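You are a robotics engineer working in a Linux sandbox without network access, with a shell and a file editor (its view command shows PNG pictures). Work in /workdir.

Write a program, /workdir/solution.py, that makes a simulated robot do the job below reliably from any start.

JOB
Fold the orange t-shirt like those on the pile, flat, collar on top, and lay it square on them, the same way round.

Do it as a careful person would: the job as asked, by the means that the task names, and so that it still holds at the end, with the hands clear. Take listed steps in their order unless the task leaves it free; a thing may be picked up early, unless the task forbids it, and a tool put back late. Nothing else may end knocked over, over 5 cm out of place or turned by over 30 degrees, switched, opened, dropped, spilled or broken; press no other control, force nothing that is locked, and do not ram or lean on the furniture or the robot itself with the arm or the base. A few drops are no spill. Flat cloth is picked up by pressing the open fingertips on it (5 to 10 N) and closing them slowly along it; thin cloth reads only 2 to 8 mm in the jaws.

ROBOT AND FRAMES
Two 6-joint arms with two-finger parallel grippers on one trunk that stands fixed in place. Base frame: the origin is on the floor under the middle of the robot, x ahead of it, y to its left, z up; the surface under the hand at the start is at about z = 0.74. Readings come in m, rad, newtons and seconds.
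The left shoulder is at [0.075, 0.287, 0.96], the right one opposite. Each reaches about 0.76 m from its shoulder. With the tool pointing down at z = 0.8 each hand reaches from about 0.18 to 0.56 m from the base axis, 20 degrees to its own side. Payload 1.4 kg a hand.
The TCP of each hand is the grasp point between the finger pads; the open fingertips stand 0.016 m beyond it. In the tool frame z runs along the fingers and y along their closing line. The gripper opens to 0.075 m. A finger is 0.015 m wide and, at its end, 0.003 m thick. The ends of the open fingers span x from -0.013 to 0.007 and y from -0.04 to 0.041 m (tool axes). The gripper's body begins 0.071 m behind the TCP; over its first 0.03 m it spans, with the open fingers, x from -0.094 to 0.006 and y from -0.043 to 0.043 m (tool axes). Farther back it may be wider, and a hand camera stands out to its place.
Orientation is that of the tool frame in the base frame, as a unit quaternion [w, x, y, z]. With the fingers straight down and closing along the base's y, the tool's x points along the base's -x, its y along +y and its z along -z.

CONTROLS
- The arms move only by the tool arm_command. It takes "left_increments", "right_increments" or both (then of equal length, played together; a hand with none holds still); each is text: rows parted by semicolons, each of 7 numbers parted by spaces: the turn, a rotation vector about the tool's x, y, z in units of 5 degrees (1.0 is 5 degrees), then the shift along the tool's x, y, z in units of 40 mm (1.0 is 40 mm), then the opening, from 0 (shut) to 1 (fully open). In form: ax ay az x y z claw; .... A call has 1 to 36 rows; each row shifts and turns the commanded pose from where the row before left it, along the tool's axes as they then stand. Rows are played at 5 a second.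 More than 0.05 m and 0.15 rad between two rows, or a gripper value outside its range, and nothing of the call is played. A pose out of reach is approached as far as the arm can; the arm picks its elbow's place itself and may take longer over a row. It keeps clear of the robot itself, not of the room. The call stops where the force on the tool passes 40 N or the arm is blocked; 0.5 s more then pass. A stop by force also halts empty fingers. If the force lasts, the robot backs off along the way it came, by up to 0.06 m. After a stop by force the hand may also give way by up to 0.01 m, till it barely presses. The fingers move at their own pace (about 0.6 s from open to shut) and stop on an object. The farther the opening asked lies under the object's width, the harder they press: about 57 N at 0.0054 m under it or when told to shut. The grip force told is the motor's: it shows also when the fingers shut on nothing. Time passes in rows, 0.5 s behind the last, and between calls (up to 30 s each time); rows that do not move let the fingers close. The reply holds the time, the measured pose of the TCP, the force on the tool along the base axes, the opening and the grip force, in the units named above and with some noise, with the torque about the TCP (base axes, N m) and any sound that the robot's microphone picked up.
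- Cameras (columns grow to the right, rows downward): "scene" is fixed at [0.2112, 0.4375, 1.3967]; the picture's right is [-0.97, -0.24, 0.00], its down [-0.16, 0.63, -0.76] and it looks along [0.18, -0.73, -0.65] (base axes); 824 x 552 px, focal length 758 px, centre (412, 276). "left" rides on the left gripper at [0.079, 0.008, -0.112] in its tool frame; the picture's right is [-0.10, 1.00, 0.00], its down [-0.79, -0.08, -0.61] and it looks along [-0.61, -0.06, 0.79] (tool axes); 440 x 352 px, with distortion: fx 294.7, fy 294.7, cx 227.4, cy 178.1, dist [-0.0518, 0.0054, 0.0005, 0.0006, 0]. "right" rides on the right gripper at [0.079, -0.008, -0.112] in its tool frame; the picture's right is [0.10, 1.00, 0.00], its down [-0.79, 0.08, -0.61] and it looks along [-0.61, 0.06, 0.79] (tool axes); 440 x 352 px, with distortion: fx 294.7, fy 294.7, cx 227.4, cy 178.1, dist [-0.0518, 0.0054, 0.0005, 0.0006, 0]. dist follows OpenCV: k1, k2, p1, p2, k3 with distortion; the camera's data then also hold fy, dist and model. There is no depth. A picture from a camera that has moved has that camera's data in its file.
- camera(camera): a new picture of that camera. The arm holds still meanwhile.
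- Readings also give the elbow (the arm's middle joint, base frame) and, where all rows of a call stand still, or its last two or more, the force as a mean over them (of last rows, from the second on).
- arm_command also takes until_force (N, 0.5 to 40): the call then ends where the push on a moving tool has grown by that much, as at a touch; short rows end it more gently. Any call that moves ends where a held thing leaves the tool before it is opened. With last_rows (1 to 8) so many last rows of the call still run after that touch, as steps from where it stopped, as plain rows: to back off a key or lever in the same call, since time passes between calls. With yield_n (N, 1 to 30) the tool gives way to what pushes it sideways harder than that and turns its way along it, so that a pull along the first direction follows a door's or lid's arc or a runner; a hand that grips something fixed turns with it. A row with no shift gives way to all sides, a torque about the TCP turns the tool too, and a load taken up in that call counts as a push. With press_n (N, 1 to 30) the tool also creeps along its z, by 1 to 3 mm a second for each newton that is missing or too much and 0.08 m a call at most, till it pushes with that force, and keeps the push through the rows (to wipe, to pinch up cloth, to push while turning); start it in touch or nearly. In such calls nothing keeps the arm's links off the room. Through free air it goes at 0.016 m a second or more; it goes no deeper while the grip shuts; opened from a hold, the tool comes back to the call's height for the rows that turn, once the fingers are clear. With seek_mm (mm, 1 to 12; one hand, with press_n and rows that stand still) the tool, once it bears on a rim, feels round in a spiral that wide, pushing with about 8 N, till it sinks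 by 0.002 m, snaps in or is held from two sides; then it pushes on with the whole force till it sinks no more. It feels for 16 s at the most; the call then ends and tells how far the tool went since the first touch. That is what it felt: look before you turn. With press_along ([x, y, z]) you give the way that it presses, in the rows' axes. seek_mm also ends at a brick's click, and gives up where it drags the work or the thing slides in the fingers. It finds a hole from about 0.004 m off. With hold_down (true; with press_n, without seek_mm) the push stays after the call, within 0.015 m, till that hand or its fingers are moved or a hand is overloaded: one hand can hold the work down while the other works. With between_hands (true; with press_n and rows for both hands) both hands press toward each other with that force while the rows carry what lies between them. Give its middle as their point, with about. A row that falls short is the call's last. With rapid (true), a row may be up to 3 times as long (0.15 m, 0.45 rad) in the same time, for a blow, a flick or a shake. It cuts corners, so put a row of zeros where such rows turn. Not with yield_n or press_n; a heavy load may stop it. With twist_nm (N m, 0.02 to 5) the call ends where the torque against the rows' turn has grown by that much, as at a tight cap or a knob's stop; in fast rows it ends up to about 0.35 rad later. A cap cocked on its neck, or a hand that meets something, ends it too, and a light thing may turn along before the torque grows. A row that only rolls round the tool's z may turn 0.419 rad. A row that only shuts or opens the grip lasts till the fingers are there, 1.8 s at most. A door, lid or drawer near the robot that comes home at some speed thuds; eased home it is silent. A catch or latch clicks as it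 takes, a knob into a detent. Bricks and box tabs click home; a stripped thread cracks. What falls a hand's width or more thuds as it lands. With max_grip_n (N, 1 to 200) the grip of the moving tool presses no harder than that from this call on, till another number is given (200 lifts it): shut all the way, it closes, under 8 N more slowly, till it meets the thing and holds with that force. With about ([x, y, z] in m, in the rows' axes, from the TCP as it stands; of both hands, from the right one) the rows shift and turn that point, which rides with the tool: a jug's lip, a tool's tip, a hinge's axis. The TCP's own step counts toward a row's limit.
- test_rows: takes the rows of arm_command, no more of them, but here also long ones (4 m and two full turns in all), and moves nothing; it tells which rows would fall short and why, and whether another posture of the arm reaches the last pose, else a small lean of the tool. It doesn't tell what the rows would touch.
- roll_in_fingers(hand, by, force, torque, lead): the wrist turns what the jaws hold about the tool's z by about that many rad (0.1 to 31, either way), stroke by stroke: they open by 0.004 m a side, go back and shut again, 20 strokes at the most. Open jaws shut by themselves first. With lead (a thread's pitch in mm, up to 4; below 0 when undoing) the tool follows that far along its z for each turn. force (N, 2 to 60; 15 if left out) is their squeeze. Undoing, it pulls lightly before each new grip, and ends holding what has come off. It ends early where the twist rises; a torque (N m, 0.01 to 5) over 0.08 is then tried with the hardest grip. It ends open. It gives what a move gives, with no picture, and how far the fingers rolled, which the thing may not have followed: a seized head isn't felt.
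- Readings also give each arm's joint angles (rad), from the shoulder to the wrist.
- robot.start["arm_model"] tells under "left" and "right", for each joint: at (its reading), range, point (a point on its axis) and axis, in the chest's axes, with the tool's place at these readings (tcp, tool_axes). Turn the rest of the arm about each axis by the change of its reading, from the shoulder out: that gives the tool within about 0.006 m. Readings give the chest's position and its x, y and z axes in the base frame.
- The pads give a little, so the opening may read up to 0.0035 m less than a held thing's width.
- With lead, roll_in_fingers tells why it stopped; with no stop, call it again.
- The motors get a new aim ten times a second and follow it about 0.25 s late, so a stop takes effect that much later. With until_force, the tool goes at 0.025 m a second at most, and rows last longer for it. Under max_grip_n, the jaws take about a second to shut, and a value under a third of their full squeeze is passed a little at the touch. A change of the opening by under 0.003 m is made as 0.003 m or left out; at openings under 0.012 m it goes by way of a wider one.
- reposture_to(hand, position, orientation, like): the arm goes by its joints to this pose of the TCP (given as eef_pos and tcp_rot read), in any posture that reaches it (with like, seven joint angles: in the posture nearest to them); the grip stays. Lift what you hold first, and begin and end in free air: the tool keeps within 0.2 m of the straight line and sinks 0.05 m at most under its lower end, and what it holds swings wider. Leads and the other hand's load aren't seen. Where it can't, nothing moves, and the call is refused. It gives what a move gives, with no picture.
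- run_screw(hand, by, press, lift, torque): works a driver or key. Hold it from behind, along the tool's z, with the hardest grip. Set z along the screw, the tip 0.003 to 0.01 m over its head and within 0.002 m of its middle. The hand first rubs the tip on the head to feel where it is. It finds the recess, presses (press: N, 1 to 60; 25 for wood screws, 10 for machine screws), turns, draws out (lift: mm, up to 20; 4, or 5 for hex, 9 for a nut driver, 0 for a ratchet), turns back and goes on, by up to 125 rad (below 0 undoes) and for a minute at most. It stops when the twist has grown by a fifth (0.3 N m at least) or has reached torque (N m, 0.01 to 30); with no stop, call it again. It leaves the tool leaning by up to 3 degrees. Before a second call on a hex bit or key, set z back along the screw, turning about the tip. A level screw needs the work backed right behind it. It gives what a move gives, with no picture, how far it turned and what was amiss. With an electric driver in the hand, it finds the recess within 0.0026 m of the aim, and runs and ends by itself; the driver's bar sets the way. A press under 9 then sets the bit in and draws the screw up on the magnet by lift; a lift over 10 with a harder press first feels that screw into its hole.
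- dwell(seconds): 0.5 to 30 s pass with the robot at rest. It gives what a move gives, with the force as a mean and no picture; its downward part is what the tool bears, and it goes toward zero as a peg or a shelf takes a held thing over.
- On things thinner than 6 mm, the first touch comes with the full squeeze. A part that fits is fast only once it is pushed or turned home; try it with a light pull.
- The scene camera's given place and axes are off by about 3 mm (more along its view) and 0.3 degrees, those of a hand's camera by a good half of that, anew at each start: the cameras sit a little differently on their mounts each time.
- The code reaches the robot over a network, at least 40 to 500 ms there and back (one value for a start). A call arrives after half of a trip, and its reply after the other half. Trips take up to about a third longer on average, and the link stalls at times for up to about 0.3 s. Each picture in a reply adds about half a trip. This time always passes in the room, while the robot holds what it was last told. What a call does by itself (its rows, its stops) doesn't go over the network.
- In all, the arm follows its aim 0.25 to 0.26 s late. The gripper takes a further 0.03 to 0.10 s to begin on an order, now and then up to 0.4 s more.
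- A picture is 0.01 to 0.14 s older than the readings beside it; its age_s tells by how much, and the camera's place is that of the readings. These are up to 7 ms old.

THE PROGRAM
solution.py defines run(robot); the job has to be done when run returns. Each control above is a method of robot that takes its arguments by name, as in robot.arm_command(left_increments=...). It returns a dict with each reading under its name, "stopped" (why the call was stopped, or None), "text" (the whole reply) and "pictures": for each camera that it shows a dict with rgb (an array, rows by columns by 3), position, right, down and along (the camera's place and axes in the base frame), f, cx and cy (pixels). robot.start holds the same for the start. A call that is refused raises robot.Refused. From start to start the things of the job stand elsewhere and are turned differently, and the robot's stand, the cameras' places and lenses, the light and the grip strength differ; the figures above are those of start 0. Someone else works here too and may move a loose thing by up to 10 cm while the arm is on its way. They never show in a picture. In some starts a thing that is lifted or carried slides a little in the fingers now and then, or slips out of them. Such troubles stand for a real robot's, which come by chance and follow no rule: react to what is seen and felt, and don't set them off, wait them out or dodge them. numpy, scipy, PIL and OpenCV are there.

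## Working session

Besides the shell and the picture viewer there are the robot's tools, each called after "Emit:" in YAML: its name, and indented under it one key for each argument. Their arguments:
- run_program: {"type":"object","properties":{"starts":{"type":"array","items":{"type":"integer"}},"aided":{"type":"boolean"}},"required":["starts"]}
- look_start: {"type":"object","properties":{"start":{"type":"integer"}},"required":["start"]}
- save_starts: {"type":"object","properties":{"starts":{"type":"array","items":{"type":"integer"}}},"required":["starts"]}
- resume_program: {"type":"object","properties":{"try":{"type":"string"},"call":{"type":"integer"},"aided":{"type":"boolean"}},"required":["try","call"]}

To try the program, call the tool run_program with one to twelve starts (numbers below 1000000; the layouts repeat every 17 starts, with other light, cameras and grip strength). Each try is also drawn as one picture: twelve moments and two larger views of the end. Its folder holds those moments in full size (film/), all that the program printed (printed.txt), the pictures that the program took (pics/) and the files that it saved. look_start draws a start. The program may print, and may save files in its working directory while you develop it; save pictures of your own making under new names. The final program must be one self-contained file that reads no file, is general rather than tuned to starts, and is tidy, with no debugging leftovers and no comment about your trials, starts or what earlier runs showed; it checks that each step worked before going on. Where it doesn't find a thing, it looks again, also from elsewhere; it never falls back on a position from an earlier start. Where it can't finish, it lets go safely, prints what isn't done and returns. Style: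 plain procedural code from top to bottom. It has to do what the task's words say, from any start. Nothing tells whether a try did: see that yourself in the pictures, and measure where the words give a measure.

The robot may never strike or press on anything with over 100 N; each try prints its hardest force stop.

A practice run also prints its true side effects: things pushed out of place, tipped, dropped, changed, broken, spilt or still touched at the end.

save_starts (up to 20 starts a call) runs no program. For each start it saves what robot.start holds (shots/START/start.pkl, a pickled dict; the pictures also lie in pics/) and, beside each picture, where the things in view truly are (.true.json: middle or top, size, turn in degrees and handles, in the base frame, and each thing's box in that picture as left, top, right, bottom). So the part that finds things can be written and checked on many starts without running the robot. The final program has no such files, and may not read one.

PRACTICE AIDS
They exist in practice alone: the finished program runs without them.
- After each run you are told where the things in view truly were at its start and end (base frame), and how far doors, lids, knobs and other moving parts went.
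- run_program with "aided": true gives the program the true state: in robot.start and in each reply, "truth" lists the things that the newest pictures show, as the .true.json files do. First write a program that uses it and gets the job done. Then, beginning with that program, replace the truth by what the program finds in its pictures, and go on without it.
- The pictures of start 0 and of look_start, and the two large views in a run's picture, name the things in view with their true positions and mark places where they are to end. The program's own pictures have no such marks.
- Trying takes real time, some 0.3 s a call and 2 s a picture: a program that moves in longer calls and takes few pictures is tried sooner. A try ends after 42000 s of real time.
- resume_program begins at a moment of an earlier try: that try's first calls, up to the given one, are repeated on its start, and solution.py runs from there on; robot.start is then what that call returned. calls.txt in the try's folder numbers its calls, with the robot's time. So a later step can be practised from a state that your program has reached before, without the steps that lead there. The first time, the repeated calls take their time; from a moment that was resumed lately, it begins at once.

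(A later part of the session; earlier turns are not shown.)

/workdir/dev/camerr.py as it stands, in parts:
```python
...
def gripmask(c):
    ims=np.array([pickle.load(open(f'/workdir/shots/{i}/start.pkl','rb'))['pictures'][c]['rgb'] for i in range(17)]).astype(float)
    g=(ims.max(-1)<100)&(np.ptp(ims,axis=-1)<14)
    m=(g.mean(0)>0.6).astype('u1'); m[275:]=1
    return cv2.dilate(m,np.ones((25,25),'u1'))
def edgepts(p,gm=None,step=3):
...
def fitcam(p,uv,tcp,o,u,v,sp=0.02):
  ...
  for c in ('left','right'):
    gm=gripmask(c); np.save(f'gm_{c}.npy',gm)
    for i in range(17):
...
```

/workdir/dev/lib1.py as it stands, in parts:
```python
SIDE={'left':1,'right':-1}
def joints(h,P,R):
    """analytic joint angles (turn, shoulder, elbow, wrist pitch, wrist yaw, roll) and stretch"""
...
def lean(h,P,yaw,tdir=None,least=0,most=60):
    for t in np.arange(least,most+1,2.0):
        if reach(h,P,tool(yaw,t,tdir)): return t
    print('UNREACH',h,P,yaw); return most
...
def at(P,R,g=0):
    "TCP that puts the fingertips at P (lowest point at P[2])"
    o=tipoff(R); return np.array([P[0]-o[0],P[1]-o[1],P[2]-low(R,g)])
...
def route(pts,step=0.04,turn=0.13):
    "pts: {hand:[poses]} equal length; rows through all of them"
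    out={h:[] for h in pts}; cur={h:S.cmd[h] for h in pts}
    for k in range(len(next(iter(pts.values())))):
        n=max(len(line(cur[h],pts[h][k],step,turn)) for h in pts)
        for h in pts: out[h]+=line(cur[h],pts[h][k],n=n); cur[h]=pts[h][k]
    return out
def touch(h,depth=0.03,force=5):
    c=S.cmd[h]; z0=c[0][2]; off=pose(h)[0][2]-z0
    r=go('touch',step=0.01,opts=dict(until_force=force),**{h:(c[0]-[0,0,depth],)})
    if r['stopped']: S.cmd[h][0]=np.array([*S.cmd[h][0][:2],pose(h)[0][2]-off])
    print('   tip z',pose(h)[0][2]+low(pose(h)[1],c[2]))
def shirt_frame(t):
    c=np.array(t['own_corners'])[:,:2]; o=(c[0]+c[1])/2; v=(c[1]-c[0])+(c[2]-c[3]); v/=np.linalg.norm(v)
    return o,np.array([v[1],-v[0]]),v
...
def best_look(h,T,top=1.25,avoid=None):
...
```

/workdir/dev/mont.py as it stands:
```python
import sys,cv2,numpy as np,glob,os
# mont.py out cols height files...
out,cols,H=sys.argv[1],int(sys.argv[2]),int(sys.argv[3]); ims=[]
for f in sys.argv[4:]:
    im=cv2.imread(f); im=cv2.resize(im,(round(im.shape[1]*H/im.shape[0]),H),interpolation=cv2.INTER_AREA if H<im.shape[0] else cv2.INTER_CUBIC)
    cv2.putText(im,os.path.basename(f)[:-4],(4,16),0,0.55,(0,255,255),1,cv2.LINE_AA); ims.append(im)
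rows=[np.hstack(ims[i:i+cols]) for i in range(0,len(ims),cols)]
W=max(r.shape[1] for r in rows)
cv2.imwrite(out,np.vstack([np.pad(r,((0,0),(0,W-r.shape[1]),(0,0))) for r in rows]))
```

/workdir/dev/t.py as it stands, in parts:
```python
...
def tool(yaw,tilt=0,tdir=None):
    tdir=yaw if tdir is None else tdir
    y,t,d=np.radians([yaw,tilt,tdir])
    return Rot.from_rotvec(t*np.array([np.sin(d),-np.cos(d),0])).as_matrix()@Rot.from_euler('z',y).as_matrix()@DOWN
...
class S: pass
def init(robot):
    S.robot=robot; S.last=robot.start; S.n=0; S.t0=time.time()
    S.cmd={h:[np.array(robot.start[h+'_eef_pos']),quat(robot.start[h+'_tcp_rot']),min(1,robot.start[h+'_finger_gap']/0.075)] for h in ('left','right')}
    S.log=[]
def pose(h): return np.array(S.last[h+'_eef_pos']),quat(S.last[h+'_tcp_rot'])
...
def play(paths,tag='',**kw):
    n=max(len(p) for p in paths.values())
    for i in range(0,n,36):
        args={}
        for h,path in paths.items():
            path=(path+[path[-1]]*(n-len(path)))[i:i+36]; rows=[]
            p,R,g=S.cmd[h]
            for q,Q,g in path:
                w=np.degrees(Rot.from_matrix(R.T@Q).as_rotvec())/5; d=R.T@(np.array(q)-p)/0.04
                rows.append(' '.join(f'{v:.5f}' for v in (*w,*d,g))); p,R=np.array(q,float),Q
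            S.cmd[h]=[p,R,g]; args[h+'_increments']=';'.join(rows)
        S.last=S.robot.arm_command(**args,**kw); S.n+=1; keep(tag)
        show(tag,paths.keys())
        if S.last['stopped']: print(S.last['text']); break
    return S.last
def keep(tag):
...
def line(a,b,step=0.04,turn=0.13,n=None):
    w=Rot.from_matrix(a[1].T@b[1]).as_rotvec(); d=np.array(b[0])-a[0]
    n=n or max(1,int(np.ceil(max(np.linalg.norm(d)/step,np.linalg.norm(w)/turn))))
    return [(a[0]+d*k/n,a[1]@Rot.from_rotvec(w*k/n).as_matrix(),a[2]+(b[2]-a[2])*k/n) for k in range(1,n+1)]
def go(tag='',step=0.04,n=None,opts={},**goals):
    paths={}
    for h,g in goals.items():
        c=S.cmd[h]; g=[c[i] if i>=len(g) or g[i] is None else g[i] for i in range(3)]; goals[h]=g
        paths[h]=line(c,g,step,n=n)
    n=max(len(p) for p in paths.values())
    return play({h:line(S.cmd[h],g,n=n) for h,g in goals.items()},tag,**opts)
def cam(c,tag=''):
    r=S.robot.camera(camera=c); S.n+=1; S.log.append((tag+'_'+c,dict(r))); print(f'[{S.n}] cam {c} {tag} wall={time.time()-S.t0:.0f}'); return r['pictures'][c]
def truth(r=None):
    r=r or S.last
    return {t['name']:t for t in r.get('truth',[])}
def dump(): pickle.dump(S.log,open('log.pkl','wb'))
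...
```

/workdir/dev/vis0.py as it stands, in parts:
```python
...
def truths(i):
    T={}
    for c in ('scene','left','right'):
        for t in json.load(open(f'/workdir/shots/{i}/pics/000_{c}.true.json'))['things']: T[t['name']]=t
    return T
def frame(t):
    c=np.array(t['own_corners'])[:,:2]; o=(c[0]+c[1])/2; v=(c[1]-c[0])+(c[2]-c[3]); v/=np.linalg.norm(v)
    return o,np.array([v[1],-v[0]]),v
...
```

View /workdir/runs/004_start7/film.png

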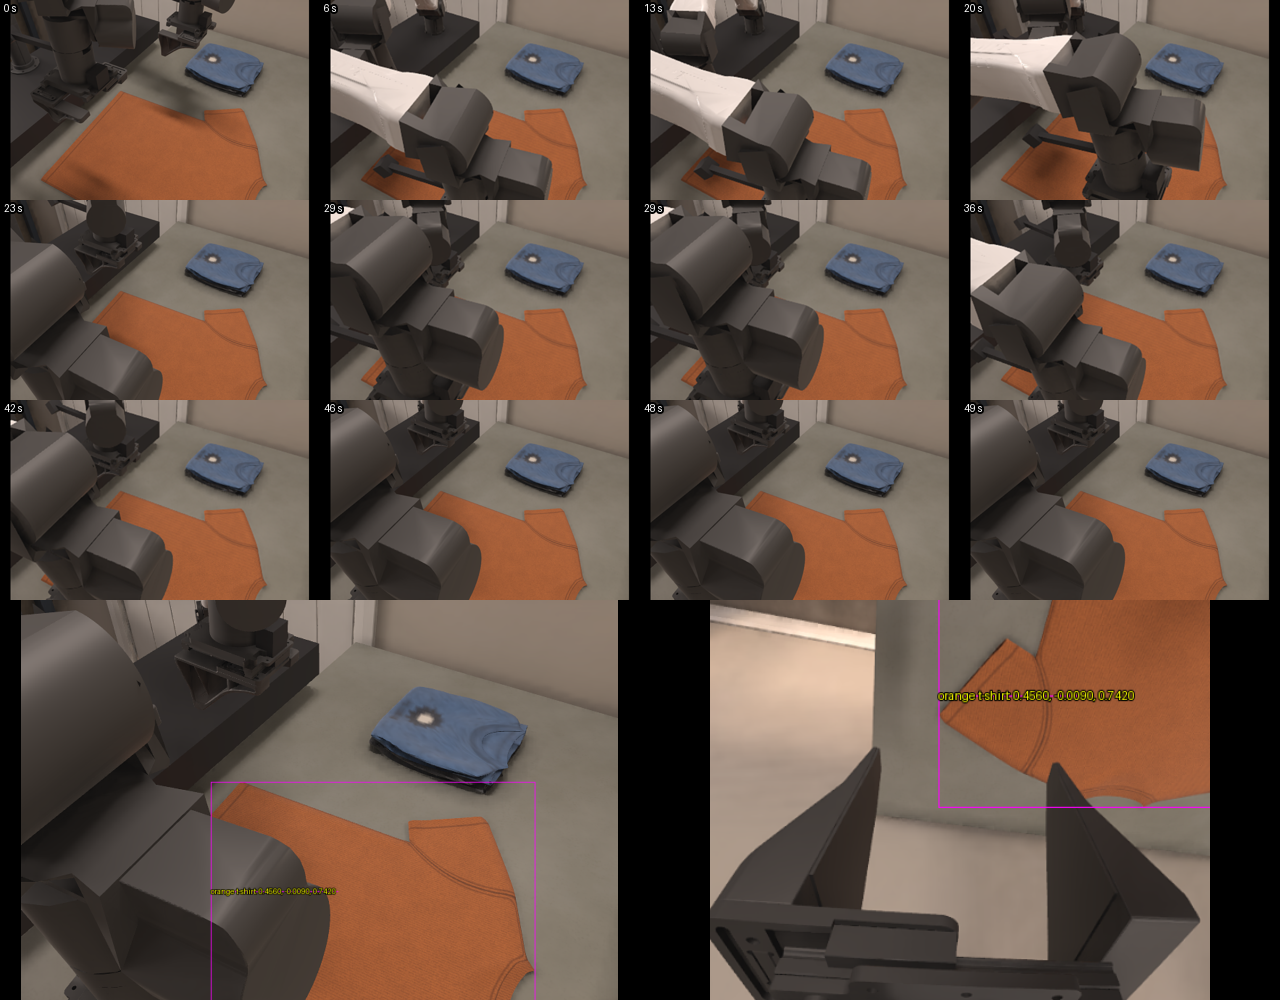

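```bash
cd /workdir/runs/004_start7; python3 -c "
import pickle
L=pickle.load(open('log.pkl','rb'))
print(L[0][1]['text']); print(L[0][1].keys())
for t,r in L[1:]:
    x=[l for l in r['text'].split('\n') if not l.startswith(('left_','right_','chest','t:','left j','right j'))]
    print(t,x)
" | cut -c1-500 | head -50
```

```text
t: 2.6
left_eef_pos: [0.2483, -0.1165, 0.9103]
left_tcp_rot: [0.095, -0.022, 0.995, -0.008]
left_ft_force: [-1.1, 3.2, -1.0]
left_torque: [0.0, 0.02, -0.06]
left_finger_gap: 0.0379
left_finger_force: 0.0
left_joint angles: [1.119, 0.747, 0.0, 1.058, 1.243, 1.737, 1.155]
left_elbow: [0.1471, 0.1211, 1.1539]
left hand out of reach, approached as far as the arm can: row 9 (row 9: the arm would meet the other arm; short by 0.008 m and 0.0 rad)
right_eef_pos: [0.5246, -0.2201, 0.9157]
right_tcp_rot: [0.081, -0.026, 0.996, 0.003]
right_ft_force: [-4.0, 0.0, -1.7]
right_torque: [0.01, 0.02, -0.03]
right_finger_gap: 0.043
right_finger_force: 0.1
right_joint angles: [0.166, 0.897, 0.0, 0.775, 1.307, 1.588, 0.112]
right_elbow: [0.2831, -0.2629, 1.1249]
left joints allow a turn about the tool's z of: [0.0, -0.873]
right joints allow a turn about the tool's z of: [1.92, 0.0]
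chest position: [-0.0001, 0.0001, 0.9599]
chest axes: [[1.0, 0.0, 0.0], [0.0, 1.0, 0.0], [0.0, 0.0, 1.0]]
dict_keys(['stopped', 'text', 't', 'left_eef_pos', 'left_tcp_rot', 'left_ft_force', 'left_torque', 'left_finger_gap', 'left_finger_force', 'left_joint angles', 'left_elbow', 'left hand out of reach, approached as far as the arm can', 'right_eef_pos', 'right_tcp_rot', 'right_ft_force', 'right_torque', 'right_finger_gap', 'right_finger_force', 'right_joint angles', 'right_elbow', "left joints allow a turn about the tool's z of", "right joints allow a turn about the tool's z of", 'chest position', 
over_right ['taken']
over_left ['taken']
touch ["stopped in row 2 (right hand): the force on the tool changed by as much as was asked; the commanded pose now lies on the row's line, as far along as the tool got"]
touch []
deeper []
close []
closed_right ['taken']
closed_left ['taken']
fold ['right hand out of reach, approached as far as the arm can: row 4 (row 4: joint 4 at its end (1 is at the shoulder); short by 0.011 m and 0.0 rad)']
folded_right ['taken']
folded_left ['taken']
release ['right hand out of reach, approached as far as the arm can: row 3 (row 3: joint 4 at its end (1 is at the shoulder); short by 0.016 m and 0.0 rad)']
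park ['left hand out of reach, approached as far as the arm can: row 3 (row 3: joint 4 at its end (1 is at the shoulder); short by 0.013 m and 0.017 rad)']
fold1_scene ['taken']
over ['left hand out of reach, approached as far as the arm can: row 1 (row 1: joint 4 at its end (1 is at the shoulder); short by 0.011 m and 0.017 rad)']
over_left ['taken']
over_right ['taken']
touch []
touch []
deeper []
close []
closed_left ['taken']
closed_right ['taken']
fold ['left hand out of reach, approached as far as the arm can: row 3 (row 3: joint 4 at its end (1 is at the shoulder); short by 0.014 m and 0.0 rad)']
folded_left ['taken']
folded_right ['taken']
release ['left hand out of reach, approached as far as the arm can: row 2 (row 2: joint 4 at its end (1 is at the shoulder); short by 0.004 m and 0.0 rad)']
```

```bash
cd /workdir/dev; python3 - <<'EOF'
s=open('lib0.py').read()
s=s.replace("""        if S.last['stopped']: print(S.last['text']); break
""","""        short=[l for l in S.last['text'].split('\\n') if not l.startswith(('left_','right_','chest','t:','left j','right j'))]
        if short: print('   !!',short)
        if any('out of reach' in l for l in short):
            for h in paths: S.cmd[h][:2]=pose(h)
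            dump(); raise RuntimeError('short')
        if S.last['stopped']: break
""")
open('lib0.py','w').write(s)
EOF
cat >> lib1.py <<'EOF'
def fk(h,q):
    e=np.array([np.cos(q[0]),np.sin(q[0]),0]); n=np.array([-e[1],e[0],0]); Z=np.array([0,0,1.])
    ua=np.pi/2-q[1]; fa=ua-q[2]; pitch=q[3]-fa; dv=lambda a: np.cos(a)*e+np.sin(a)*Z
    d=dv(-pitch); up=np.cross(d,n)
    W=np.array([0.06,0.3*SIDE[h],0.96])+0.02*e+0.264*dv(ua)+0.2523*dv(fa+0.2409)+0.074*d
    z=np.cos(q[4])*d+np.sin(q[4])*n; y0=np.cross(up,z)
    x=-np.cos(q[5])*up+np.sin(q[5])*y0
    return W+0.1664*z+0.0439*x,np.c_[x,np.cross(z,x),z]
def travel(tag='travel',**goals):
    pts={}
    for h,g in goals.items():
        a=joints(h,*S.cmd[h][:2])[0]; b=joints(h,g[0],g[1])[0]; zlo=min(S.cmd[h][0][2],g[0][2]); pts[h]=[]
        for f in np.linspace(0,1,121)[1:]:
            P,R=fk(h,a+(b-a)*f); P[2]=max(P[2],zlo); pts[h].append((P,R,g[2]))
        pts[h][-1]=(np.array(g[0]),g[1],g[2])
    return play(thin(pts),tag)
def thin(pts,step=0.047,turn=0.145):
    n=len(next(iter(pts.values()))); out={h:[] for h in pts}; cur={h:S.cmd[h] for h in pts}
    for k in range(n):
        if k==n-1 or any(np.linalg.norm(pts[h][k+1][0]-cur[h][0])>step or Rot.from_matrix(cur[h][1].T@pts[h][k+1][1]).magnitude()>turn for h in pts):
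            for h in pts: out[h].append(pts[h][k]); cur[h]=pts[h][k]
    return out
def park(h): return (np.array([0.30,0.45*SIDE[h],0.95]),tool(20*SIDE[h],15),1)
def survey(h,T,tag):
    P,R=best_look(h,T); travel('look',**{h:(P,R,1)}); cam(h,tag)
EOF
cat lib0.py lib1.py > t.py; cat >> t.py <<'EOF'
for h in SIDE:
  for P,R in (([0.3,0.1,0.8],tool(30,20,70)),([0.5,-0.1,0.9],tool(-50,30,10))):
    p,r=fk(h,joints(h,P,R)[0]); print(p,np.abs(r-R).max())
EOF
python3 t.py
cat > e2.py <<'EOF'
VF=0.107
def pinch(h):
    cam(h,'over'); touch(h,0.04)
    c=S.cmd[h]; d=[c[0]-[0,0,0.004],c[1],c[2]]
    play({h:[tuple(d)]+line(d,[d[0],d[1],0],n=6)},'close'); cam(h,'closed')
def side_fold(s,o,u,v):
    far,near=('left','right') if s>0 else ('right','left')
    W=lambda a,b,z=0.742: np.r_[o+a*u+s*b*v,z]
    yaw=np.degrees(np.arctan2(u[1],u[0]))
    G={far:0.036,near:0.030}; A={far:(0.358,0.243),near:(0.022,0.170)}
    T={h:lean(h,at(W(*A[h],0.80),tool(yaw,10)),yaw) for h in G}
    R={h:tool(yaw,T[h]) for h in G}; print('tilts',T)
    over=lambda h,z: (at(W(*A[h],z),R[h]),R[h],G[h]/0.075)
    Q=tool(yaw,30); wait=(at(W(0.33,0.38,0.86),Q),Q,G[far]/0.075)
    travel(**{far:wait,near:over(near,0.80)}); go('down',**{near:over(near,0.765)}); pinch(near)
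    def arc(h,f):
        w=A[h][1]-G[h]/2-VF; a=np.pi*f
        b=VF+w*np.cos(a)+G[h]/2*(1-f)**2; z=0.748+0.012*f+w*(0.75 if h==far else 0.9)*np.sin(a)
        P=W(A[h][0],b,z)
        if h==far: Q=tool(yaw,lean(h,at(P,tool(yaw,20)),yaw,least=T[h]))
        else: Q=tool(yaw,min(45,20+45*f),yaw+90*s)
        return (at(P,Q),Q,0)
    play(route({near:[arc(near,0.17),arc(near,0.33)],far:[wait,wait]}),'lean')
    play(route({far:[over(far,0.80),over(far,0.765)]}),'over'); pinch(far)
    pts={h:[arc(h,f if h==far else max(f,0.33)) for f in np.linspace(0,1,7)[1:]] for h in G}
    play(route(pts,0.03),'fold')
    for h in G: cam(h,'folded')
    pts={}
    for h in G:
        p,Q,_=S.cmd[h]; d=np.r_[-s*v,0]
        pts[h]=[(p,Q,0.15),(p+d*0.004+[0,0,0.003],Q,0.3),(p+d*0.02+[0,0,0.02],Q,0.35),(p+d*0.02+[-0.03*(h==far),0,0.09],Q,0.35)]
    play(route(pts,0.03),'release')
def run(robot):
    init(robot); t=truth(); o,u,v=shirt_frame(t['orange t-shirt'])
    side_fold(-1,o,u,v)
    travel(left=park('left'),right=park('right')); cam('scene','fold1')
    survey('right',np.r_[o+0.22*u,0.74],'fold1'); travel(right=park('right'))
    side_fold(1,o,u,v)
    travel(left=park('left'),right=park('right'))
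    survey('right',np.r_[o+0.22*u,0.74],'fold2')
    travel(right=park('right')); cam('scene','fold2')
    dump()
EOF
cat lib0.py lib1.py e2.py > ../solution.py
```

```text
[0.3 0.1 0.8] 1.1102230246251565e-16
[ 0.4642 -0.0581  0.8833] 2.220446049250313e-16
[0.3 0.1 0.8] 1.1102230246251565e-16
[ 0.5 -0.1  0.9] 1.1102230246251565e-16
```

Emit:
run_program:
  starts: [7]
  aided: true

```text
start 7: the program crashed; ended at 5 s after 2 calls; force stops 0; side effects: none; picture: runs/005_start7/film.png
truly, at the start (base frame, m): orange t-shirt middle [0.456, -0.009, 0.742], its own corners (two of the hem, then the upper outer ends) [[0.211, -0.21, 0.742], [0.183, 0.154, 0.742], [0.562, 0.275, 0.743], [0.603, -0.273, 0.743]], the middle of its top edge [0.679, 0.008, 0.742], 100% lying open; folded blue t-shirt middle [0.435, 0.427, 0.771], turned -89.0 degrees; folded grey t-shirt middle [0.435, 0.429, 0.75], turned -90.0 degrees
truly, at the end (base frame, m): orange t-shirt middle [0.456, -0.009, 0.742], its own corners (two of the hem, then the upper outer ends) [[0.211, -0.21, 0.742], [0.183, 0.154, 0.742], [0.562, 0.275, 0.743], [0.603, -0.273, 0.743]], the middle of its top edge [0.679, 0.008, 0.742], 100% lying open
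tilts {'right': np.float64(10.0), 'left': np.float64(18.0)}
[1] travel t=3.1 wall=2 right p=[ 0.5384 -0.3829  0.8788] err=[-5.7598 -0.0793  1.4436] rot=[-0.   0.3 -0.8] F=[-0.5, 0.9, 0.5] gap=0.036 gf=0.1 stop=None
[1] travel t=3.1 wall=2 left p=[ 0.2211 -0.193   0.8172] err=[-2.8873  3.4441 -0.18  ] rot=[-0.   0.8 -0.8] F=[-1.1, 5.0, -0.1] gap=0.0295 gf=0.0 stop=None
[2] down t=4.3 wall=3 left p=[ 0.2215 -0.1892  0.7923] err=[-2.4873  7.2441  9.92  ] rot=[ 0.6  0.6 -0.3] F=[0.3, 0.2, 1.5] gap=0.0295 gf=0.1 stop=None
   !! ["left hand out of reach, approached as far as the arm can: row 1 (row 1: the arm would meet the robot's body; short by 0.007 m and 0.0 rad)"]
Traceback (most recent call last):
  File "solution.py", line 186, in run
    side_fold(-1,o,u,v)
    ~~~~~~~~~^^^^^^^^^^
  File "solution.py", line 166, in side_fold
    travel(**{far:wait,near:over(near,0.80)}); go('down',**{near:over(near,0.765)}); pinch(near)
                                               ~~^^^^^^^^^^^^^^^^^^^^^^^^^^^^^^^^^^
  File "solution.py", line 54, in go
    return play({h:line(S.cmd[h],g,n=n) for h,g in goals.items()},tag,**opts)
  File "solution.py", line 39, in play
    dump(); raise RuntimeError('short')
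            ^^^^^^^^^^^^^^^^^^^^^^^^^^^
RuntimeError: short
```

```bash
cd /workdir/dev; cat > e3.py <<'EOF'
def rows(a,path):
    out=[]; p,R=a[0],a[1]
    for q,Q,g in path:
        w=np.degrees(Rot.from_matrix(R.T@Q).as_rotvec())/5; d=R.T@(np.array(q)-p)/0.04
        out.append(' '.join(f'{v:.5f}' for v in (*w,*d,g))); p,R=np.array(q,float),Q
    return ';'.join(out)
def run(robot):
    init(robot); t=truth(); o,u,v=shirt_frame(t['orange t-shirt'])
    travel(left=park('left'),right=park('right')); cam('scene','a')
    if abs(o[0]-0.197)<0.002:
      for y,z,yaw,tilt,td in [(-0.15,0.742,0,0,0),(0.1,0.742,0,0,0),(0.1,0.742,0,15,180),(0.1,0.742,0,30,180),(0.1,0.742,0,25,0),(-0.15,0.742,-45,0,0),(-0.15,0.742,-90,0,0),(-0.15,0.742,-90,30,-90),(-0.15,0.742,-170,0,0),(0.1,0.742,-90,0,0),(0.1,0.80,0,0,0),(0.1,0.85,0,0,0),(0.1,0.9,0,0,0),(0.1,0.95,0,20,0),(0.1,0.742,0,45,-90),(0.1,0.742,-45,0,0)]:
        R=tool(yaw,tilt,td); P0=at([0.29,y,z],R)
        path=[(np.array([0.3,0.15,0.9]),tool(yaw/2,0),0.4),(P0,R,0.4)]+[(P0-[0.008*k,0,0],R,0.4) for k in range(1,28)]
        r=robot.test_rows(left_increments=rows(S.cmd['left'],path))
        print((y,z,yaw,tilt,td),'x of row k = 0.29-0.008*(k-2)',r['text'][:260].replace('\n',' | '))
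    for h in ('left','right'):
        s=SIDE[h]
        poses=[best_look(h,np.r_[o+a*u+b*v,0.74]) for a,b in ((0.2,0),(0.1,0.1*s),(0.35,0.15*s),(0.3,-0.05*s))]
        for yaw,tilt,P in ((0,0,[0.25,0.05*s,0.97]),(-70*s,0,[0.35,0.15*s,0.95]),(-110*s,0,[0.4,0.1*s,0.92]),(0,15,[0.45,0.1*s,0.9]),(0,0,[0.25,0.1*s,0.85]),(0,0,[0.25,0.05*s,0.97])):
            poses.append((np.array(P),tool(yaw,tilt)))
        for P,R in poses:
            travel(**{h:(P,R,1)}); cam(h,'cal')
        travel(**{h:park(h)})
    dump()
EOF
cat lib0.py lib1.py e3.py > ../solution.py
```

```text
(no output)
```

Emit:
run_program:
  starts: [7,9,13]
  aided: true

```text
start 7: the program ran to its end; ended at 82 s after 60 calls; force stops 0; side effects: none; picture: runs/006_start7/film.png
truly, at the start (base frame, m): orange t-shirt middle [0.456, -0.009, 0.742], its own corners (two of the hem, then the upper outer ends) [[0.211, -0.21, 0.742], [0.183, 0.154, 0.742], [0.562, 0.275, 0.743], [0.603, -0.273, 0.743]], the middle of its top edge [0.679, 0.008, 0.742], 100% lying open; folded blue t-shirt middle [0.435, 0.427, 0.771], turned -89.0 degrees; folded grey t-shirt middle [0.435, 0.429, 0.75], turned -90.0 degrees
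truly, at the end (base frame, m): orange t-shirt middle [0.456, -0.009, 0.742], its own corners (two of the hem, then the upper outer ends) [[0.211, -0.21, 0.742], [0.183, 0.154, 0.742], [0.562, 0.275, 0.743], [0.603, -0.273, 0.743]], the middle of its top edge [0.679, 0.008, 0.742], 100% lying open; folded blue t-shirt middle [0.435, 0.427, 0.771], turned -89.0 degrees; folded grey t-shirt middle [0.435, 0.429, 0.75], turned -90.0 degrees
.0, 0.0, 0.7] gap=0.075 gf=0.0 stop=None
[18] cam left cal wall=28
[19] travel t=41.1 wall=29 left p=[0.249  0.1031 0.8482] err=[-1.   3.1 -1.8] rot=[ 1.   0.5 -0.7] F=[2.0, -1.0, -0.5] gap=0.075 gf=0.1 stop=None
[20] cam left cal wall=30
[21] travel t=43.4 wall=31 left p=[0.2544 0.0443 0.9651] err=[ 4.4 -5.7 -4.9] rot=[-1.  -1.5 -0.8] F=[0.2, -0.4, 0.2] gap=0.075 gf=0.1 stop=None
[22] cam left cal wall=31
[23] travel t=47.0 wall=33 left p=[0.2972 0.4487 0.9477] err=[-2.8 -1.3 -2.3] rot=[-0.2  1.2  1.4] F=[3.0, 1.6, 0.5] gap=0.075 gf=0.1 stop=None
[24] travel t=50.4 wall=35 right p=[ 0.3201 -0.0559  1.1057] err=[ 4.644  -5.1793 -1.6997] rot=[-0.8 -2.4  1.7] F=[-2.7, -0.1, -2.0] gap=0.075 gf=0.1 stop=None
[25] cam right cal wall=36
[26] travel t=52.7 wall=37 right p=[ 0.3093 -0.1377  1.0746] err=[ 4.8703 -1.3781  0.9382] rot=[-0.7 -0.9  0.6] F=[1.4, 0.2, 1.1] gap=0.075 gf=0.0 stop=None
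[27] cam right cal wall=38
[28] travel t=55.5 wall=39 right p=[ 0.5038 -0.1936  1.1006] err=[ 2.0833 -2.9006 -3.1307] rot=[-0.9 -0.3  0.4] F=[-2.8, 0.9, -2.3] gap=0.075 gf=0.0 stop=None
[29] cam right cal wall=40
[30] travel t=58.2 wall=41 right p=[0.4092 0.006  1.109 ] err=[-2.1989 -0.681   1.6003] rot=[ 0.7  0.9 -0.1] F=[1.6, 1.2, 2.3] gap=0.075 gf=0.1 stop=None
[31] cam right cal wall=42
[32] travel t=62.1 wall=44 right p=[ 0.2497 -0.0485  0.971 ] err=[-0.3  1.5  1. ] rot=[ 0.   1.  -1.1] F=[3.1, 2.2, 1.4] gap=0.075 gf=0.1 stop=None
[33] cam right cal wall=45
[34] travel t=65.7 wall=46 right p=[ 0.3468 -0.1487  0.9501] err=[-3.2  1.3  0.1] rot=[ 0.   0.2 -1.6] F=[-2.5, -1.2, -1.0] gap=0.075 gf=0.1 stop=None
[35] cam right cal wall=47
[36] travel t=68.4 wall=48 right p=[ 0.3963 -0.1017  0.921 ] err=[-3.7 -1.7  1. ] rot=[ 0.1  0.2 -1.8] F=[-2.6, -2.3, -0.2] gap=0.075 gf=0.2 stop=None
[37] cam right cal wall=49
[38] travel t=73.2 wall=51 right p=[ 0.4473 -0.1004  0.9003] err=[-2.7 -0.4  0.3] rot=[0.  0.5 1.4] F=[-3.4, -1.5, 0.1] gap=0.075 gf=0.0 stop=None
[39] cam right cal wall=52
[40] travel t=75.8 wall=53 right p=[ 0.2462 -0.104   0.8472] err=[-3.8 -4.  -2.8] rot=[-1.1  0.2  0.7] F=[1.6, 1.3, -1.0] gap=0.075 gf=0.0 stop=None
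[41] cam right cal wall=54
[42] travel t=78.1 wall=55 right p=[ 0.2556 -0.0446  0.9679] err=[ 5.6  5.4 -2.1] rot=[ 1.3 -1.8  0.8] F=[-1.7, -0.5, -0.2] gap=0.075 gf=0.1 stop=None
[43] cam right cal wall=56
[44] travel t=81.8 wall=58 right p=[ 0.2988 -0.4505  0.9495] err=[-1.2 -0.5 -0.5] rot=[ 0.4  0.8 -1.1] F=[2.5, -1.0, 0.9] gap=0.075 gf=0.1 stop=None

start 9: the program crashed; ended at 18 s after 9 calls; force stops 0; side effects: none; picture: runs/006_start9/film.png
truly, at the start (base frame, m): orange t-shirt middle [0.447, -0.016, 0.742], its own corners (two of the hem, then the upper outer ends) [[0.176, -0.181, 0.742], [0.2, 0.183, 0.742], [0.591, 0.25, 0.743], [0.556, -0.298, 0.743]], the middle of its top edge [0.67, -0.03, 0.742], 100% lying open; folded blue t-shirt middle [0.503, 0.432, 0.771], turned -68.0 degrees; folded grey t-shirt middle [0.504, 0.435, 0.75], turned -70.0 degrees
truly, at the end (base frame, m): orange t-shirt middle [0.447, -0.016, 0.742], its own corners (two of the hem, then the upper outer ends) [[0.176, -0.181, 0.742], [0.2, 0.183, 0.742], [0.591, 0.25, 0.743], [0.556, -0.298, 0.743]], the middle of its top edge [0.67, -0.03, 0.742], 100% lying open
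[1] travel t=2.2 wall=1 left p=[0.2982 0.4509 0.9485] err=[-1.8  0.9 -1.5] rot=[-0.1  1.1  0.7] F=[2.2, 1.6, -0.3] gap=0.0751 gf=0.2 stop=None
[1] travel t=2.2 wall=1 right p=[ 0.2982 -0.4487  0.9492] err=[-1.8  1.3 -0.8] rot=[ 0.2  0.7 -0.9] F=[2.7, -1.7, 0.1] gap=0.0751 gf=0.1 stop=None
[2] cam scene a wall=2
[3] travel t=5.6 wall=4 left p=[0.3519 0.0152 1.1043] err=[ 2.2757  0.3767 -0.3355] rot=[ 0.3 -2.3 -1.6] F=[-2.9, 0.7, -1.2] gap=0.0751 gf=0.0 stop=None
[4] cam left cal wall=5
[5] travel t=7.5 wall=6 left p=[0.2076 0.1484 1.1064] err=[ 1.1519  1.657  -0.1597] rot=[0.7 0.5 0.5] F=[-0.4, -1.2, 1.5] gap=0.0751 gf=0.0 stop=None
[6] cam left cal wall=7
[7] travel t=14.4 wall=10 left p=[0.4765 0.1408 1.1002] err=[-3.0146  1.0516 -3.4901] rot=[-1.3  0.7  1.2] F=[-2.7, 1.2, -1.6] gap=0.0751 gf=0.0 stop=None
[8] cam left cal wall=11
[9] travel t=17.7 wall=12 left p=[0.4359 0.1154 1.1031] err=[ 32.7278 145.8539  -4.2997] rot=[  48.5  -52.  -137.5] F=[2.0, -0.9, 2.0] gap=0.0751 gf=0.2 stop=None
   !! ['left hand out of reach, approached as far as the arm can: row 11 (row 11: joint 4 at its end (1 is at the shoulder); short by 0.008 m and 0.14 rad)']
Traceback (most recent call last):
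  File "solution.py", line 173, in run
    travel(**{h:(P,R,1)}); cam(h,'cal')
    ~~~~~~^^^^^^^^^^^^^^^
  File "solution.py", line 142, in travel
    return play(thin(pts),tag)
  File "solution.py", line 39, in play
    dump(); raise RuntimeError('short')
            ^^^^^^^^^^^^^^^^^^^^^^^^^^^
RuntimeError: short

start 13: the program crashed; ended at 3 s after 2 calls; force stops 0; side effects: none; picture: runs/006_start13/film.png
truly, at the start (base frame, m): orange t-shirt middle [0.542, -0.135, 0.742], its own corners (two of the hem, then the upper outer ends) [[0.253, -0.266, 0.742], [0.321, 0.093, 0.743], [0.717, 0.111, 0.742], [0.615, -0.428, 0.743]], the middle of its top edge [0.762, -0.177, 0.742], 100% lying open; folded blue t-shirt middle [0.427, 0.36, 0.771], turned -117.0 degrees; folded grey t-shirt middle [0.428, 0.365, 0.75], turned -118.0 degrees
truly, at the end (base frame, m): orange t-shirt middle [0.542, -0.135, 0.742], its own corners (two of the hem, then the upper outer ends) [[0.253, -0.266, 0.742], [0.321, 0.093, 0.743], [0.717, 0.111, 0.742], [0.615, -0.428, 0.743]], the middle of its top edge [0.762, -0.177, 0.742], 100% lying open; folded blue t-shirt middle [0.427, 0.36, 0.771], turned -117.0 degrees; folded grey t-shirt middle [0.428, 0.365, 0.75], turned -118.0 degrees
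[1] travel t=2.6 wall=1 left p=[0.2977 0.4493 0.9501] err=[-2.3 -0.7  0.1] rot=[-0.2  1.1  1.3] F=[2.9, 0.7, 0.0] gap=0.075 gf=0.1 stop=None
[1] travel t=2.6 wall=1 right p=[ 0.2968 -0.4481  0.9488] err=[-3.2  1.9 -1.2] rot=[ 0.3  1.2 -0.8] F=[2.0, -1.3, 0.8] gap=0.075 gf=0.2 stop=None
[2] cam scene a wall=2
Traceback (most recent call last):
  File "solution.py", line 169, in run
    poses=[best_look(h,np.r_[o+a*u+b*v,0.74]) for a,b in ((0.2,0),(0.1,0.1*s),(0.35,0.15*s),(0.3,-0.05*s))]
           ~~~~~~~~~^^^^^^^^^^^^^^^^^^^^^^^^^
  File "solution.py", line 123, in best_look
    return best[1],best[2]
           ~~~~^^^
TypeError: 'NoneType' object is not subscriptable
```

```bash
cd /workdir/runs/006_start7; grep 'x of row' printed.txt | sed 's/x of row k = 0.29-0.008\*(k-2)//' | cut -c1-300; ls pics | tr '\n' ' '; cd pics; python3 /workdir/dev/mont.py /tmp/a.png 5 280 $(ls 0*_left.png | tail -n +2) $(ls 0*_right.png | tail -n +2)
cd /workdir/dev; cat > t2.py <<'EOF'
from camerr import *
import sys
for run,i in (('006_start7',7),('006_start9',9)):
  L=pickle.load(open(f'../runs/{run}/log.pkl','rb')); fr=frame(truths(i)['orange t-shirt'])
  for tag,r in L:
    if not tag.startswith('cal'): last=r; continue
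    c=tag[4:]; p=r['pictures'][c]; gm=np.load(f'gm_{c}.npy'); uv=edgepts(p,gm)
    q=last[c+'_tcp_rot']; R=Rot.from_quat([*q[1:],q[0]]).as_matrix()
    x,e=fitcam(p,uv,np.array(last[c+'_eef_pos']),*fr,sp=0.01)
    print(c,len(uv),'rot base',np.degrees(x[:3]).round(1),'tool',np.degrees(R.T@x[:3]).round(1),'tcp',(x[3:]*1000).round(1),e.round(2),np.array(last[c+'_joint angles'])[[0,1,3,4,5,6]].round(2))
print(r.keys() if 0 else [ (t,list(r.keys())) for t,r in L if t.startswith('cal')][0])
EOF
python3 t2.py
```

```text
(-0.15, 0.742, 0, 0, 0)  left hand would fall short: row 18, 19, 20, 21, 22, 23, 24, 25, 26, 27, 28, 29 (row 18: the arm would meet the robot's body; short by 0.012 m and 0.0 rad; no clear posture reaches the last pose from here)
(0.1, 0.742, 0, 0, 0)  left hand would fall short: row 17, 18, 19, 20, 21, 22, 23, 24, 25, 26, 27, 28, 29 (row 17: the arm would meet the robot's body; short by 0.004 m and 0.0 rad; no clear posture reaches the last pose from here)
(0.1, 0.742, 0, 15, 180)  left hand would fall short: row 19, 20, 21, 22, 23, 24, 25, 26, 27, 28, 29 (row 19: the arm would meet the robot's body; short by 0.007 m and 0.0 rad; no clear posture reaches the last pose from here)
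(0.1, 0.742, 0, 30, 180)  left hand would fall short: row 21, 22, 23, 24, 25, 26, 27, 28, 29 (row 21: the arm would meet the robot's body; short by 0.01 m and 0.0 rad; no clear posture reaches the last pose from here)
(0.1, 0.742, 0, 25, 0)  left hand would fall short: row 2, 3, 4, 5, 6, 7, 8, 9, 10, 11, 12, 13, 14, 15, 16, 17, 18, 19, 20, 21, 22, 23, 24, 25, 26, 27, 28, 29 (row 2: the arm would meet the robot's body; short by 0.032 m and 0.087 rad; no clear posture reaches the last pose from here
(-0.15, 0.742, -45, 0, 0)  left hand would fall short: row 2, 3, 12, 13, 14, 15, 16, 17, 18, 19, 20, 21, 22, 23, 24, 25, 26, 27, 28, 29 (row 2: the arm can't take that pose from this posture; short by 0.01 m and 0.017 rad; no clear posture reaches the last pose from here)
(-0.15, 0.742, -90, 0, 0)  left hand would fall short: row 2, 3, 11, 12, 13, 14, 15, 16, 17, 18, 19, 20, 21, 22, 23, 24, 25, 26, 27, 28, 29 (row 2: the arm can't take that pose from this posture; short by 0.008 m and 0.017 rad; no clear posture reaches the last pose from here)
(-0.15, 0.742, -90, 30, -90)  left hand would fall short: row 11, 12, 13, 14, 15, 16, 17, 18, 19, 20, 21, 22, 23, 24, 25, 26, 27, 28, 29 (row 11: the arm would meet the robot's body; short by 0.009 m and 0.0 rad; no clear posture reaches the last pose from here)
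(-0.15, 0.742, -170, 0, 0)  left hand would fall short: row 6, 7, 8, 9, 10, 11, 12, 13, 14, 15, 16, 17, 18, 19, 20, 21, 22, 23, 24, 25, 26, 27, 28, 29 (row 6: the arm would meet the robot's body; short by 0.007 m and 0.0 rad; no clear posture reaches the last pose from here)
(0.1, 0.742, -90, 0, 0)  left hand would fall short: row 11, 12, 13, 14, 15, 16, 17, 18, 19, 20, 21, 22, 23, 24, 25, 26, 27, 28, 29 (row 11: the arm would meet the robot's body; short by 0.011 m and 0.0 rad; no clear posture reaches the last pose from here)
(0.1, 0.8, 0, 0, 0)  left hand would fall short: row 17, 18, 19, 20, 21, 22, 23, 24, 25, 26, 27, 28, 29 (row 17: the arm would meet the robot's body; short by 0.003 m and 0.0 rad; no clear posture reaches the last pose from here)
(0.1, 0.85, 0, 0, 0)  left hand would fall short: row 17, 18, 19, 20, 21, 22, 23, 24, 25, 26, 27, 28, 29 (row 17: the arm would meet the robot's body; short by 0.003 m and 0.0 rad; no clear posture reaches the last pose from here)
(0.1, 0.9, 0, 0, 0)  every row is in reach
(0.1, 0.95, 0, 20, 0)  every row is in reach
(0.1, 0.742, 0, 45, -90)  left hand would fall short: row 5, 6, 7, 8, 9, 10, 11, 12, 13, 14, 15, 16, 17, 18, 19, 20, 21, 22, 23, 24, 25, 26, 27, 28, 29 (row 5: the arm would meet the robot's body; short by 0.005 m and 0.0 rad; no clear posture reaches the last pose from here)
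(0.1, 0.742, -45, 0, 0)  left hand would fall short: row 12, 13, 14, 15, 16, 17, 18, 19, 20, 21, 22, 23, 24, 25, 26, 27, 28, 29 (row 12: the arm would meet the robot's body; short by 0.006 m and 0.0 rad; no clear posture reaches the last pose from here)
000_left.json 000_left.png 000_right.json 000_right.png 000_scene.json 000_scene.png 002_scene.json 002_scene.png 022_left.json 022_left.png 024_left.json 024_left.png 027_left.json 027_left.png 029_left.json 029_left.png 032_left.json 032_left.png 034_left.json 034_left.png 037_left.json 037_left.png 039_left.json 039_left.png 042_left.json 042_left.png 044_left.json 044_left.png 049_right.json 049_right.png 051_right.json 051_right.png 054_right.json 054_right.png 056_right.json 056_right.png 059_right.json 059_right.png 061_right.json 061_right.png 064_right.json 064_right.png 066_right.json 066_right.png 069_right.json 069_right.png 071_right.json 071_right.png left 218 rot base [1.3 4.2 1.2] tool [-3.3 -0.7 -3.1] tcp [9.5 0.6 3.8] 0.32 [0.49 0.31 1.14 1.44 1.12 1.91]
left 112 rot base [-0.8  2.7  1. ] tool [-1.7  0.6 -2.4] tcp [-2.8  6.2 -1.9] 0.27 [ 0.23 -0.41  1.88  1.42  1.04  1.94]
left 141 rot base [-4.3  3.1  0.8] tool [-3.   3.  -3.3] tcp [ 2.4 21.9 -2.8] 0.33 [-0.02  0.35  1.14  1.37  1.03  1.94]
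left 224 rot base [1.  4.7 1. ] tool [-3.6 -0.4 -3.3] tcp [12.6  3.6  0.2] 0.34 [0.49 0.52 0.85 1.41 1.12 1.93]
left 168 rot base [-11.4   2.1   1.4] tool [11.4  2.3 -1.2] tcp [ -0.8  65.3 -51.3] 0.34 [0.81 0.27 1.57 1.32 1.55 0.84]
left 230 rot base [0.1 0.2 0.1] tool [ 0.1  0.2 -0.1] tcp [-13.    7.9  -0.9] 3.0 [ 0.56  0.33  1.55  1.25  1.57 -0.63]
left 131 rot base [ 53.5 -34.9 -14.8] tool [-16.3  61.8  14.6] tcp [-154.2 -264.9    2.4] 0.37 [ 0.64  0.52  1.4   1.22  1.57 -1.25]
left 147 rot base [-0.3  2.8  0.9] tool [ 0.1  2.8 -1. ] tcp [-2.7  7.9 -0. ] 0.38 [0.48 0.6  1.34 0.98 1.68 0.45]
left 169 rot base [32.5  5.7  3.5] tool [-32.4   6.1  -3.7] tcp [  9.  -79.4   8.2] 0.37 [0.71 0.27 2.06 0.82 1.58 0.7 ]
left 153 rot base [3.1 1.7 2.3] tool [-3.1  1.7 -2.2] tcp [-1.9  0.8  7.5] 0.3 [0.82 0.27 1.57 1.27 1.58 0.81]
right 207 rot base [-2.1 -0.6  2.2] tool [ 1.1 -1.7 -2.4] tcp [ 0.7  4.6 -1.1] 0.32 [ 0.44 -0.    1.52  1.28  1.14  1.83]
right 111 rot base [-1.2 -0.3  2.3] tool [ 0.7 -1.3 -2.2] tcp [ 0.1  2.4 -3.5] 0.25 [ 0.19 -0.1   1.7   1.43  1.1   1.87]
right 129 rot base [ 1.1 -0.4  2.2] tool [ 1.1  1.4 -1.8] tcp [ -1.8 -11.8  -5.5] 0.31 [-0.03  0.46  0.99  1.42  1.03  1.93]
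right 254 rot base [-2.1  0.3  2.2] tool [ 1.9 -1.6 -1.9] tcp [ 7.1  5.5 -4.3] 0.34 [0.48 0.47 0.93 1.41 1.11 1.91]
right 147 rot base [16.1  0.7  2. ] tool [-16.    1.   -2.3] tcp [  4.  -87.9 -51.7] 0.4 [0.82 0.28 1.54 1.33 1.56 0.83]
right 187 rot base [-0.4  1.   2.6] tool [-0.8  0.7 -2.6] tcp [ 2.4 -0.9 -0.8] 0.29 [ 0.56  0.34  1.54  1.26  1.57 -0.63]
right 124 rot base [-1.7  1.4  2.9] tool [-1.9  1.2 -2.9] tcp [9.2 3.4 1.3] 0.33 [ 0.64  0.52  1.4   1.22  1.57 -1.25]
right 143 rot base [-1.3  0.6  3. ] tool [ 0.5  0.6 -3.2] tcp [ 1.1 -2.2 -3.1] 0.37 [0.48 0.6  1.34 0.97 1.68 0.44]
right 163 rot base [-1.9 -0.2  2.4] tool [ 1.9 -0.3 -2.4] tcp [ 1.7 -1.2  0.8] 0.22 [0.71 0.26 2.08 0.82 1.58 0.7 ]
right 136 rot base [ 3.8 -5.9 -1.8] tool [-3.6 -6.   1.8] tcp [-34.5 -30.1 -11. ] 0.95 [0.82 0.26 1.57 1.27 1.58 0.81]
left 221 rot base [1.9 5.1 1.5] tool [-4.1 -1.  -3.8] tcp [ 6.1 -0.2 -1.6] 0.38 [0.5  0.26 1.2  1.41 1.13 1.9 ]
left 163 rot base [-1.6  4.7  1.1] tool [-3.3  1.  -3.8] tcp [ 0.7  6.3 -2.8] 0.34 [ 0.2  -0.62  1.97  1.44  1.04  1.9 ]
left 180 rot base [0.2 0.3 0.2] tool [ 0.3 -0.1 -0. ] tcp [2.9 5.9 4.4] 15.76 [ 0.62  0.33  1.18  1.27  2.04 -1.92]
('cal_left', ['stopped', 'text', 'taken', 'truth', 'pictures'])
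```

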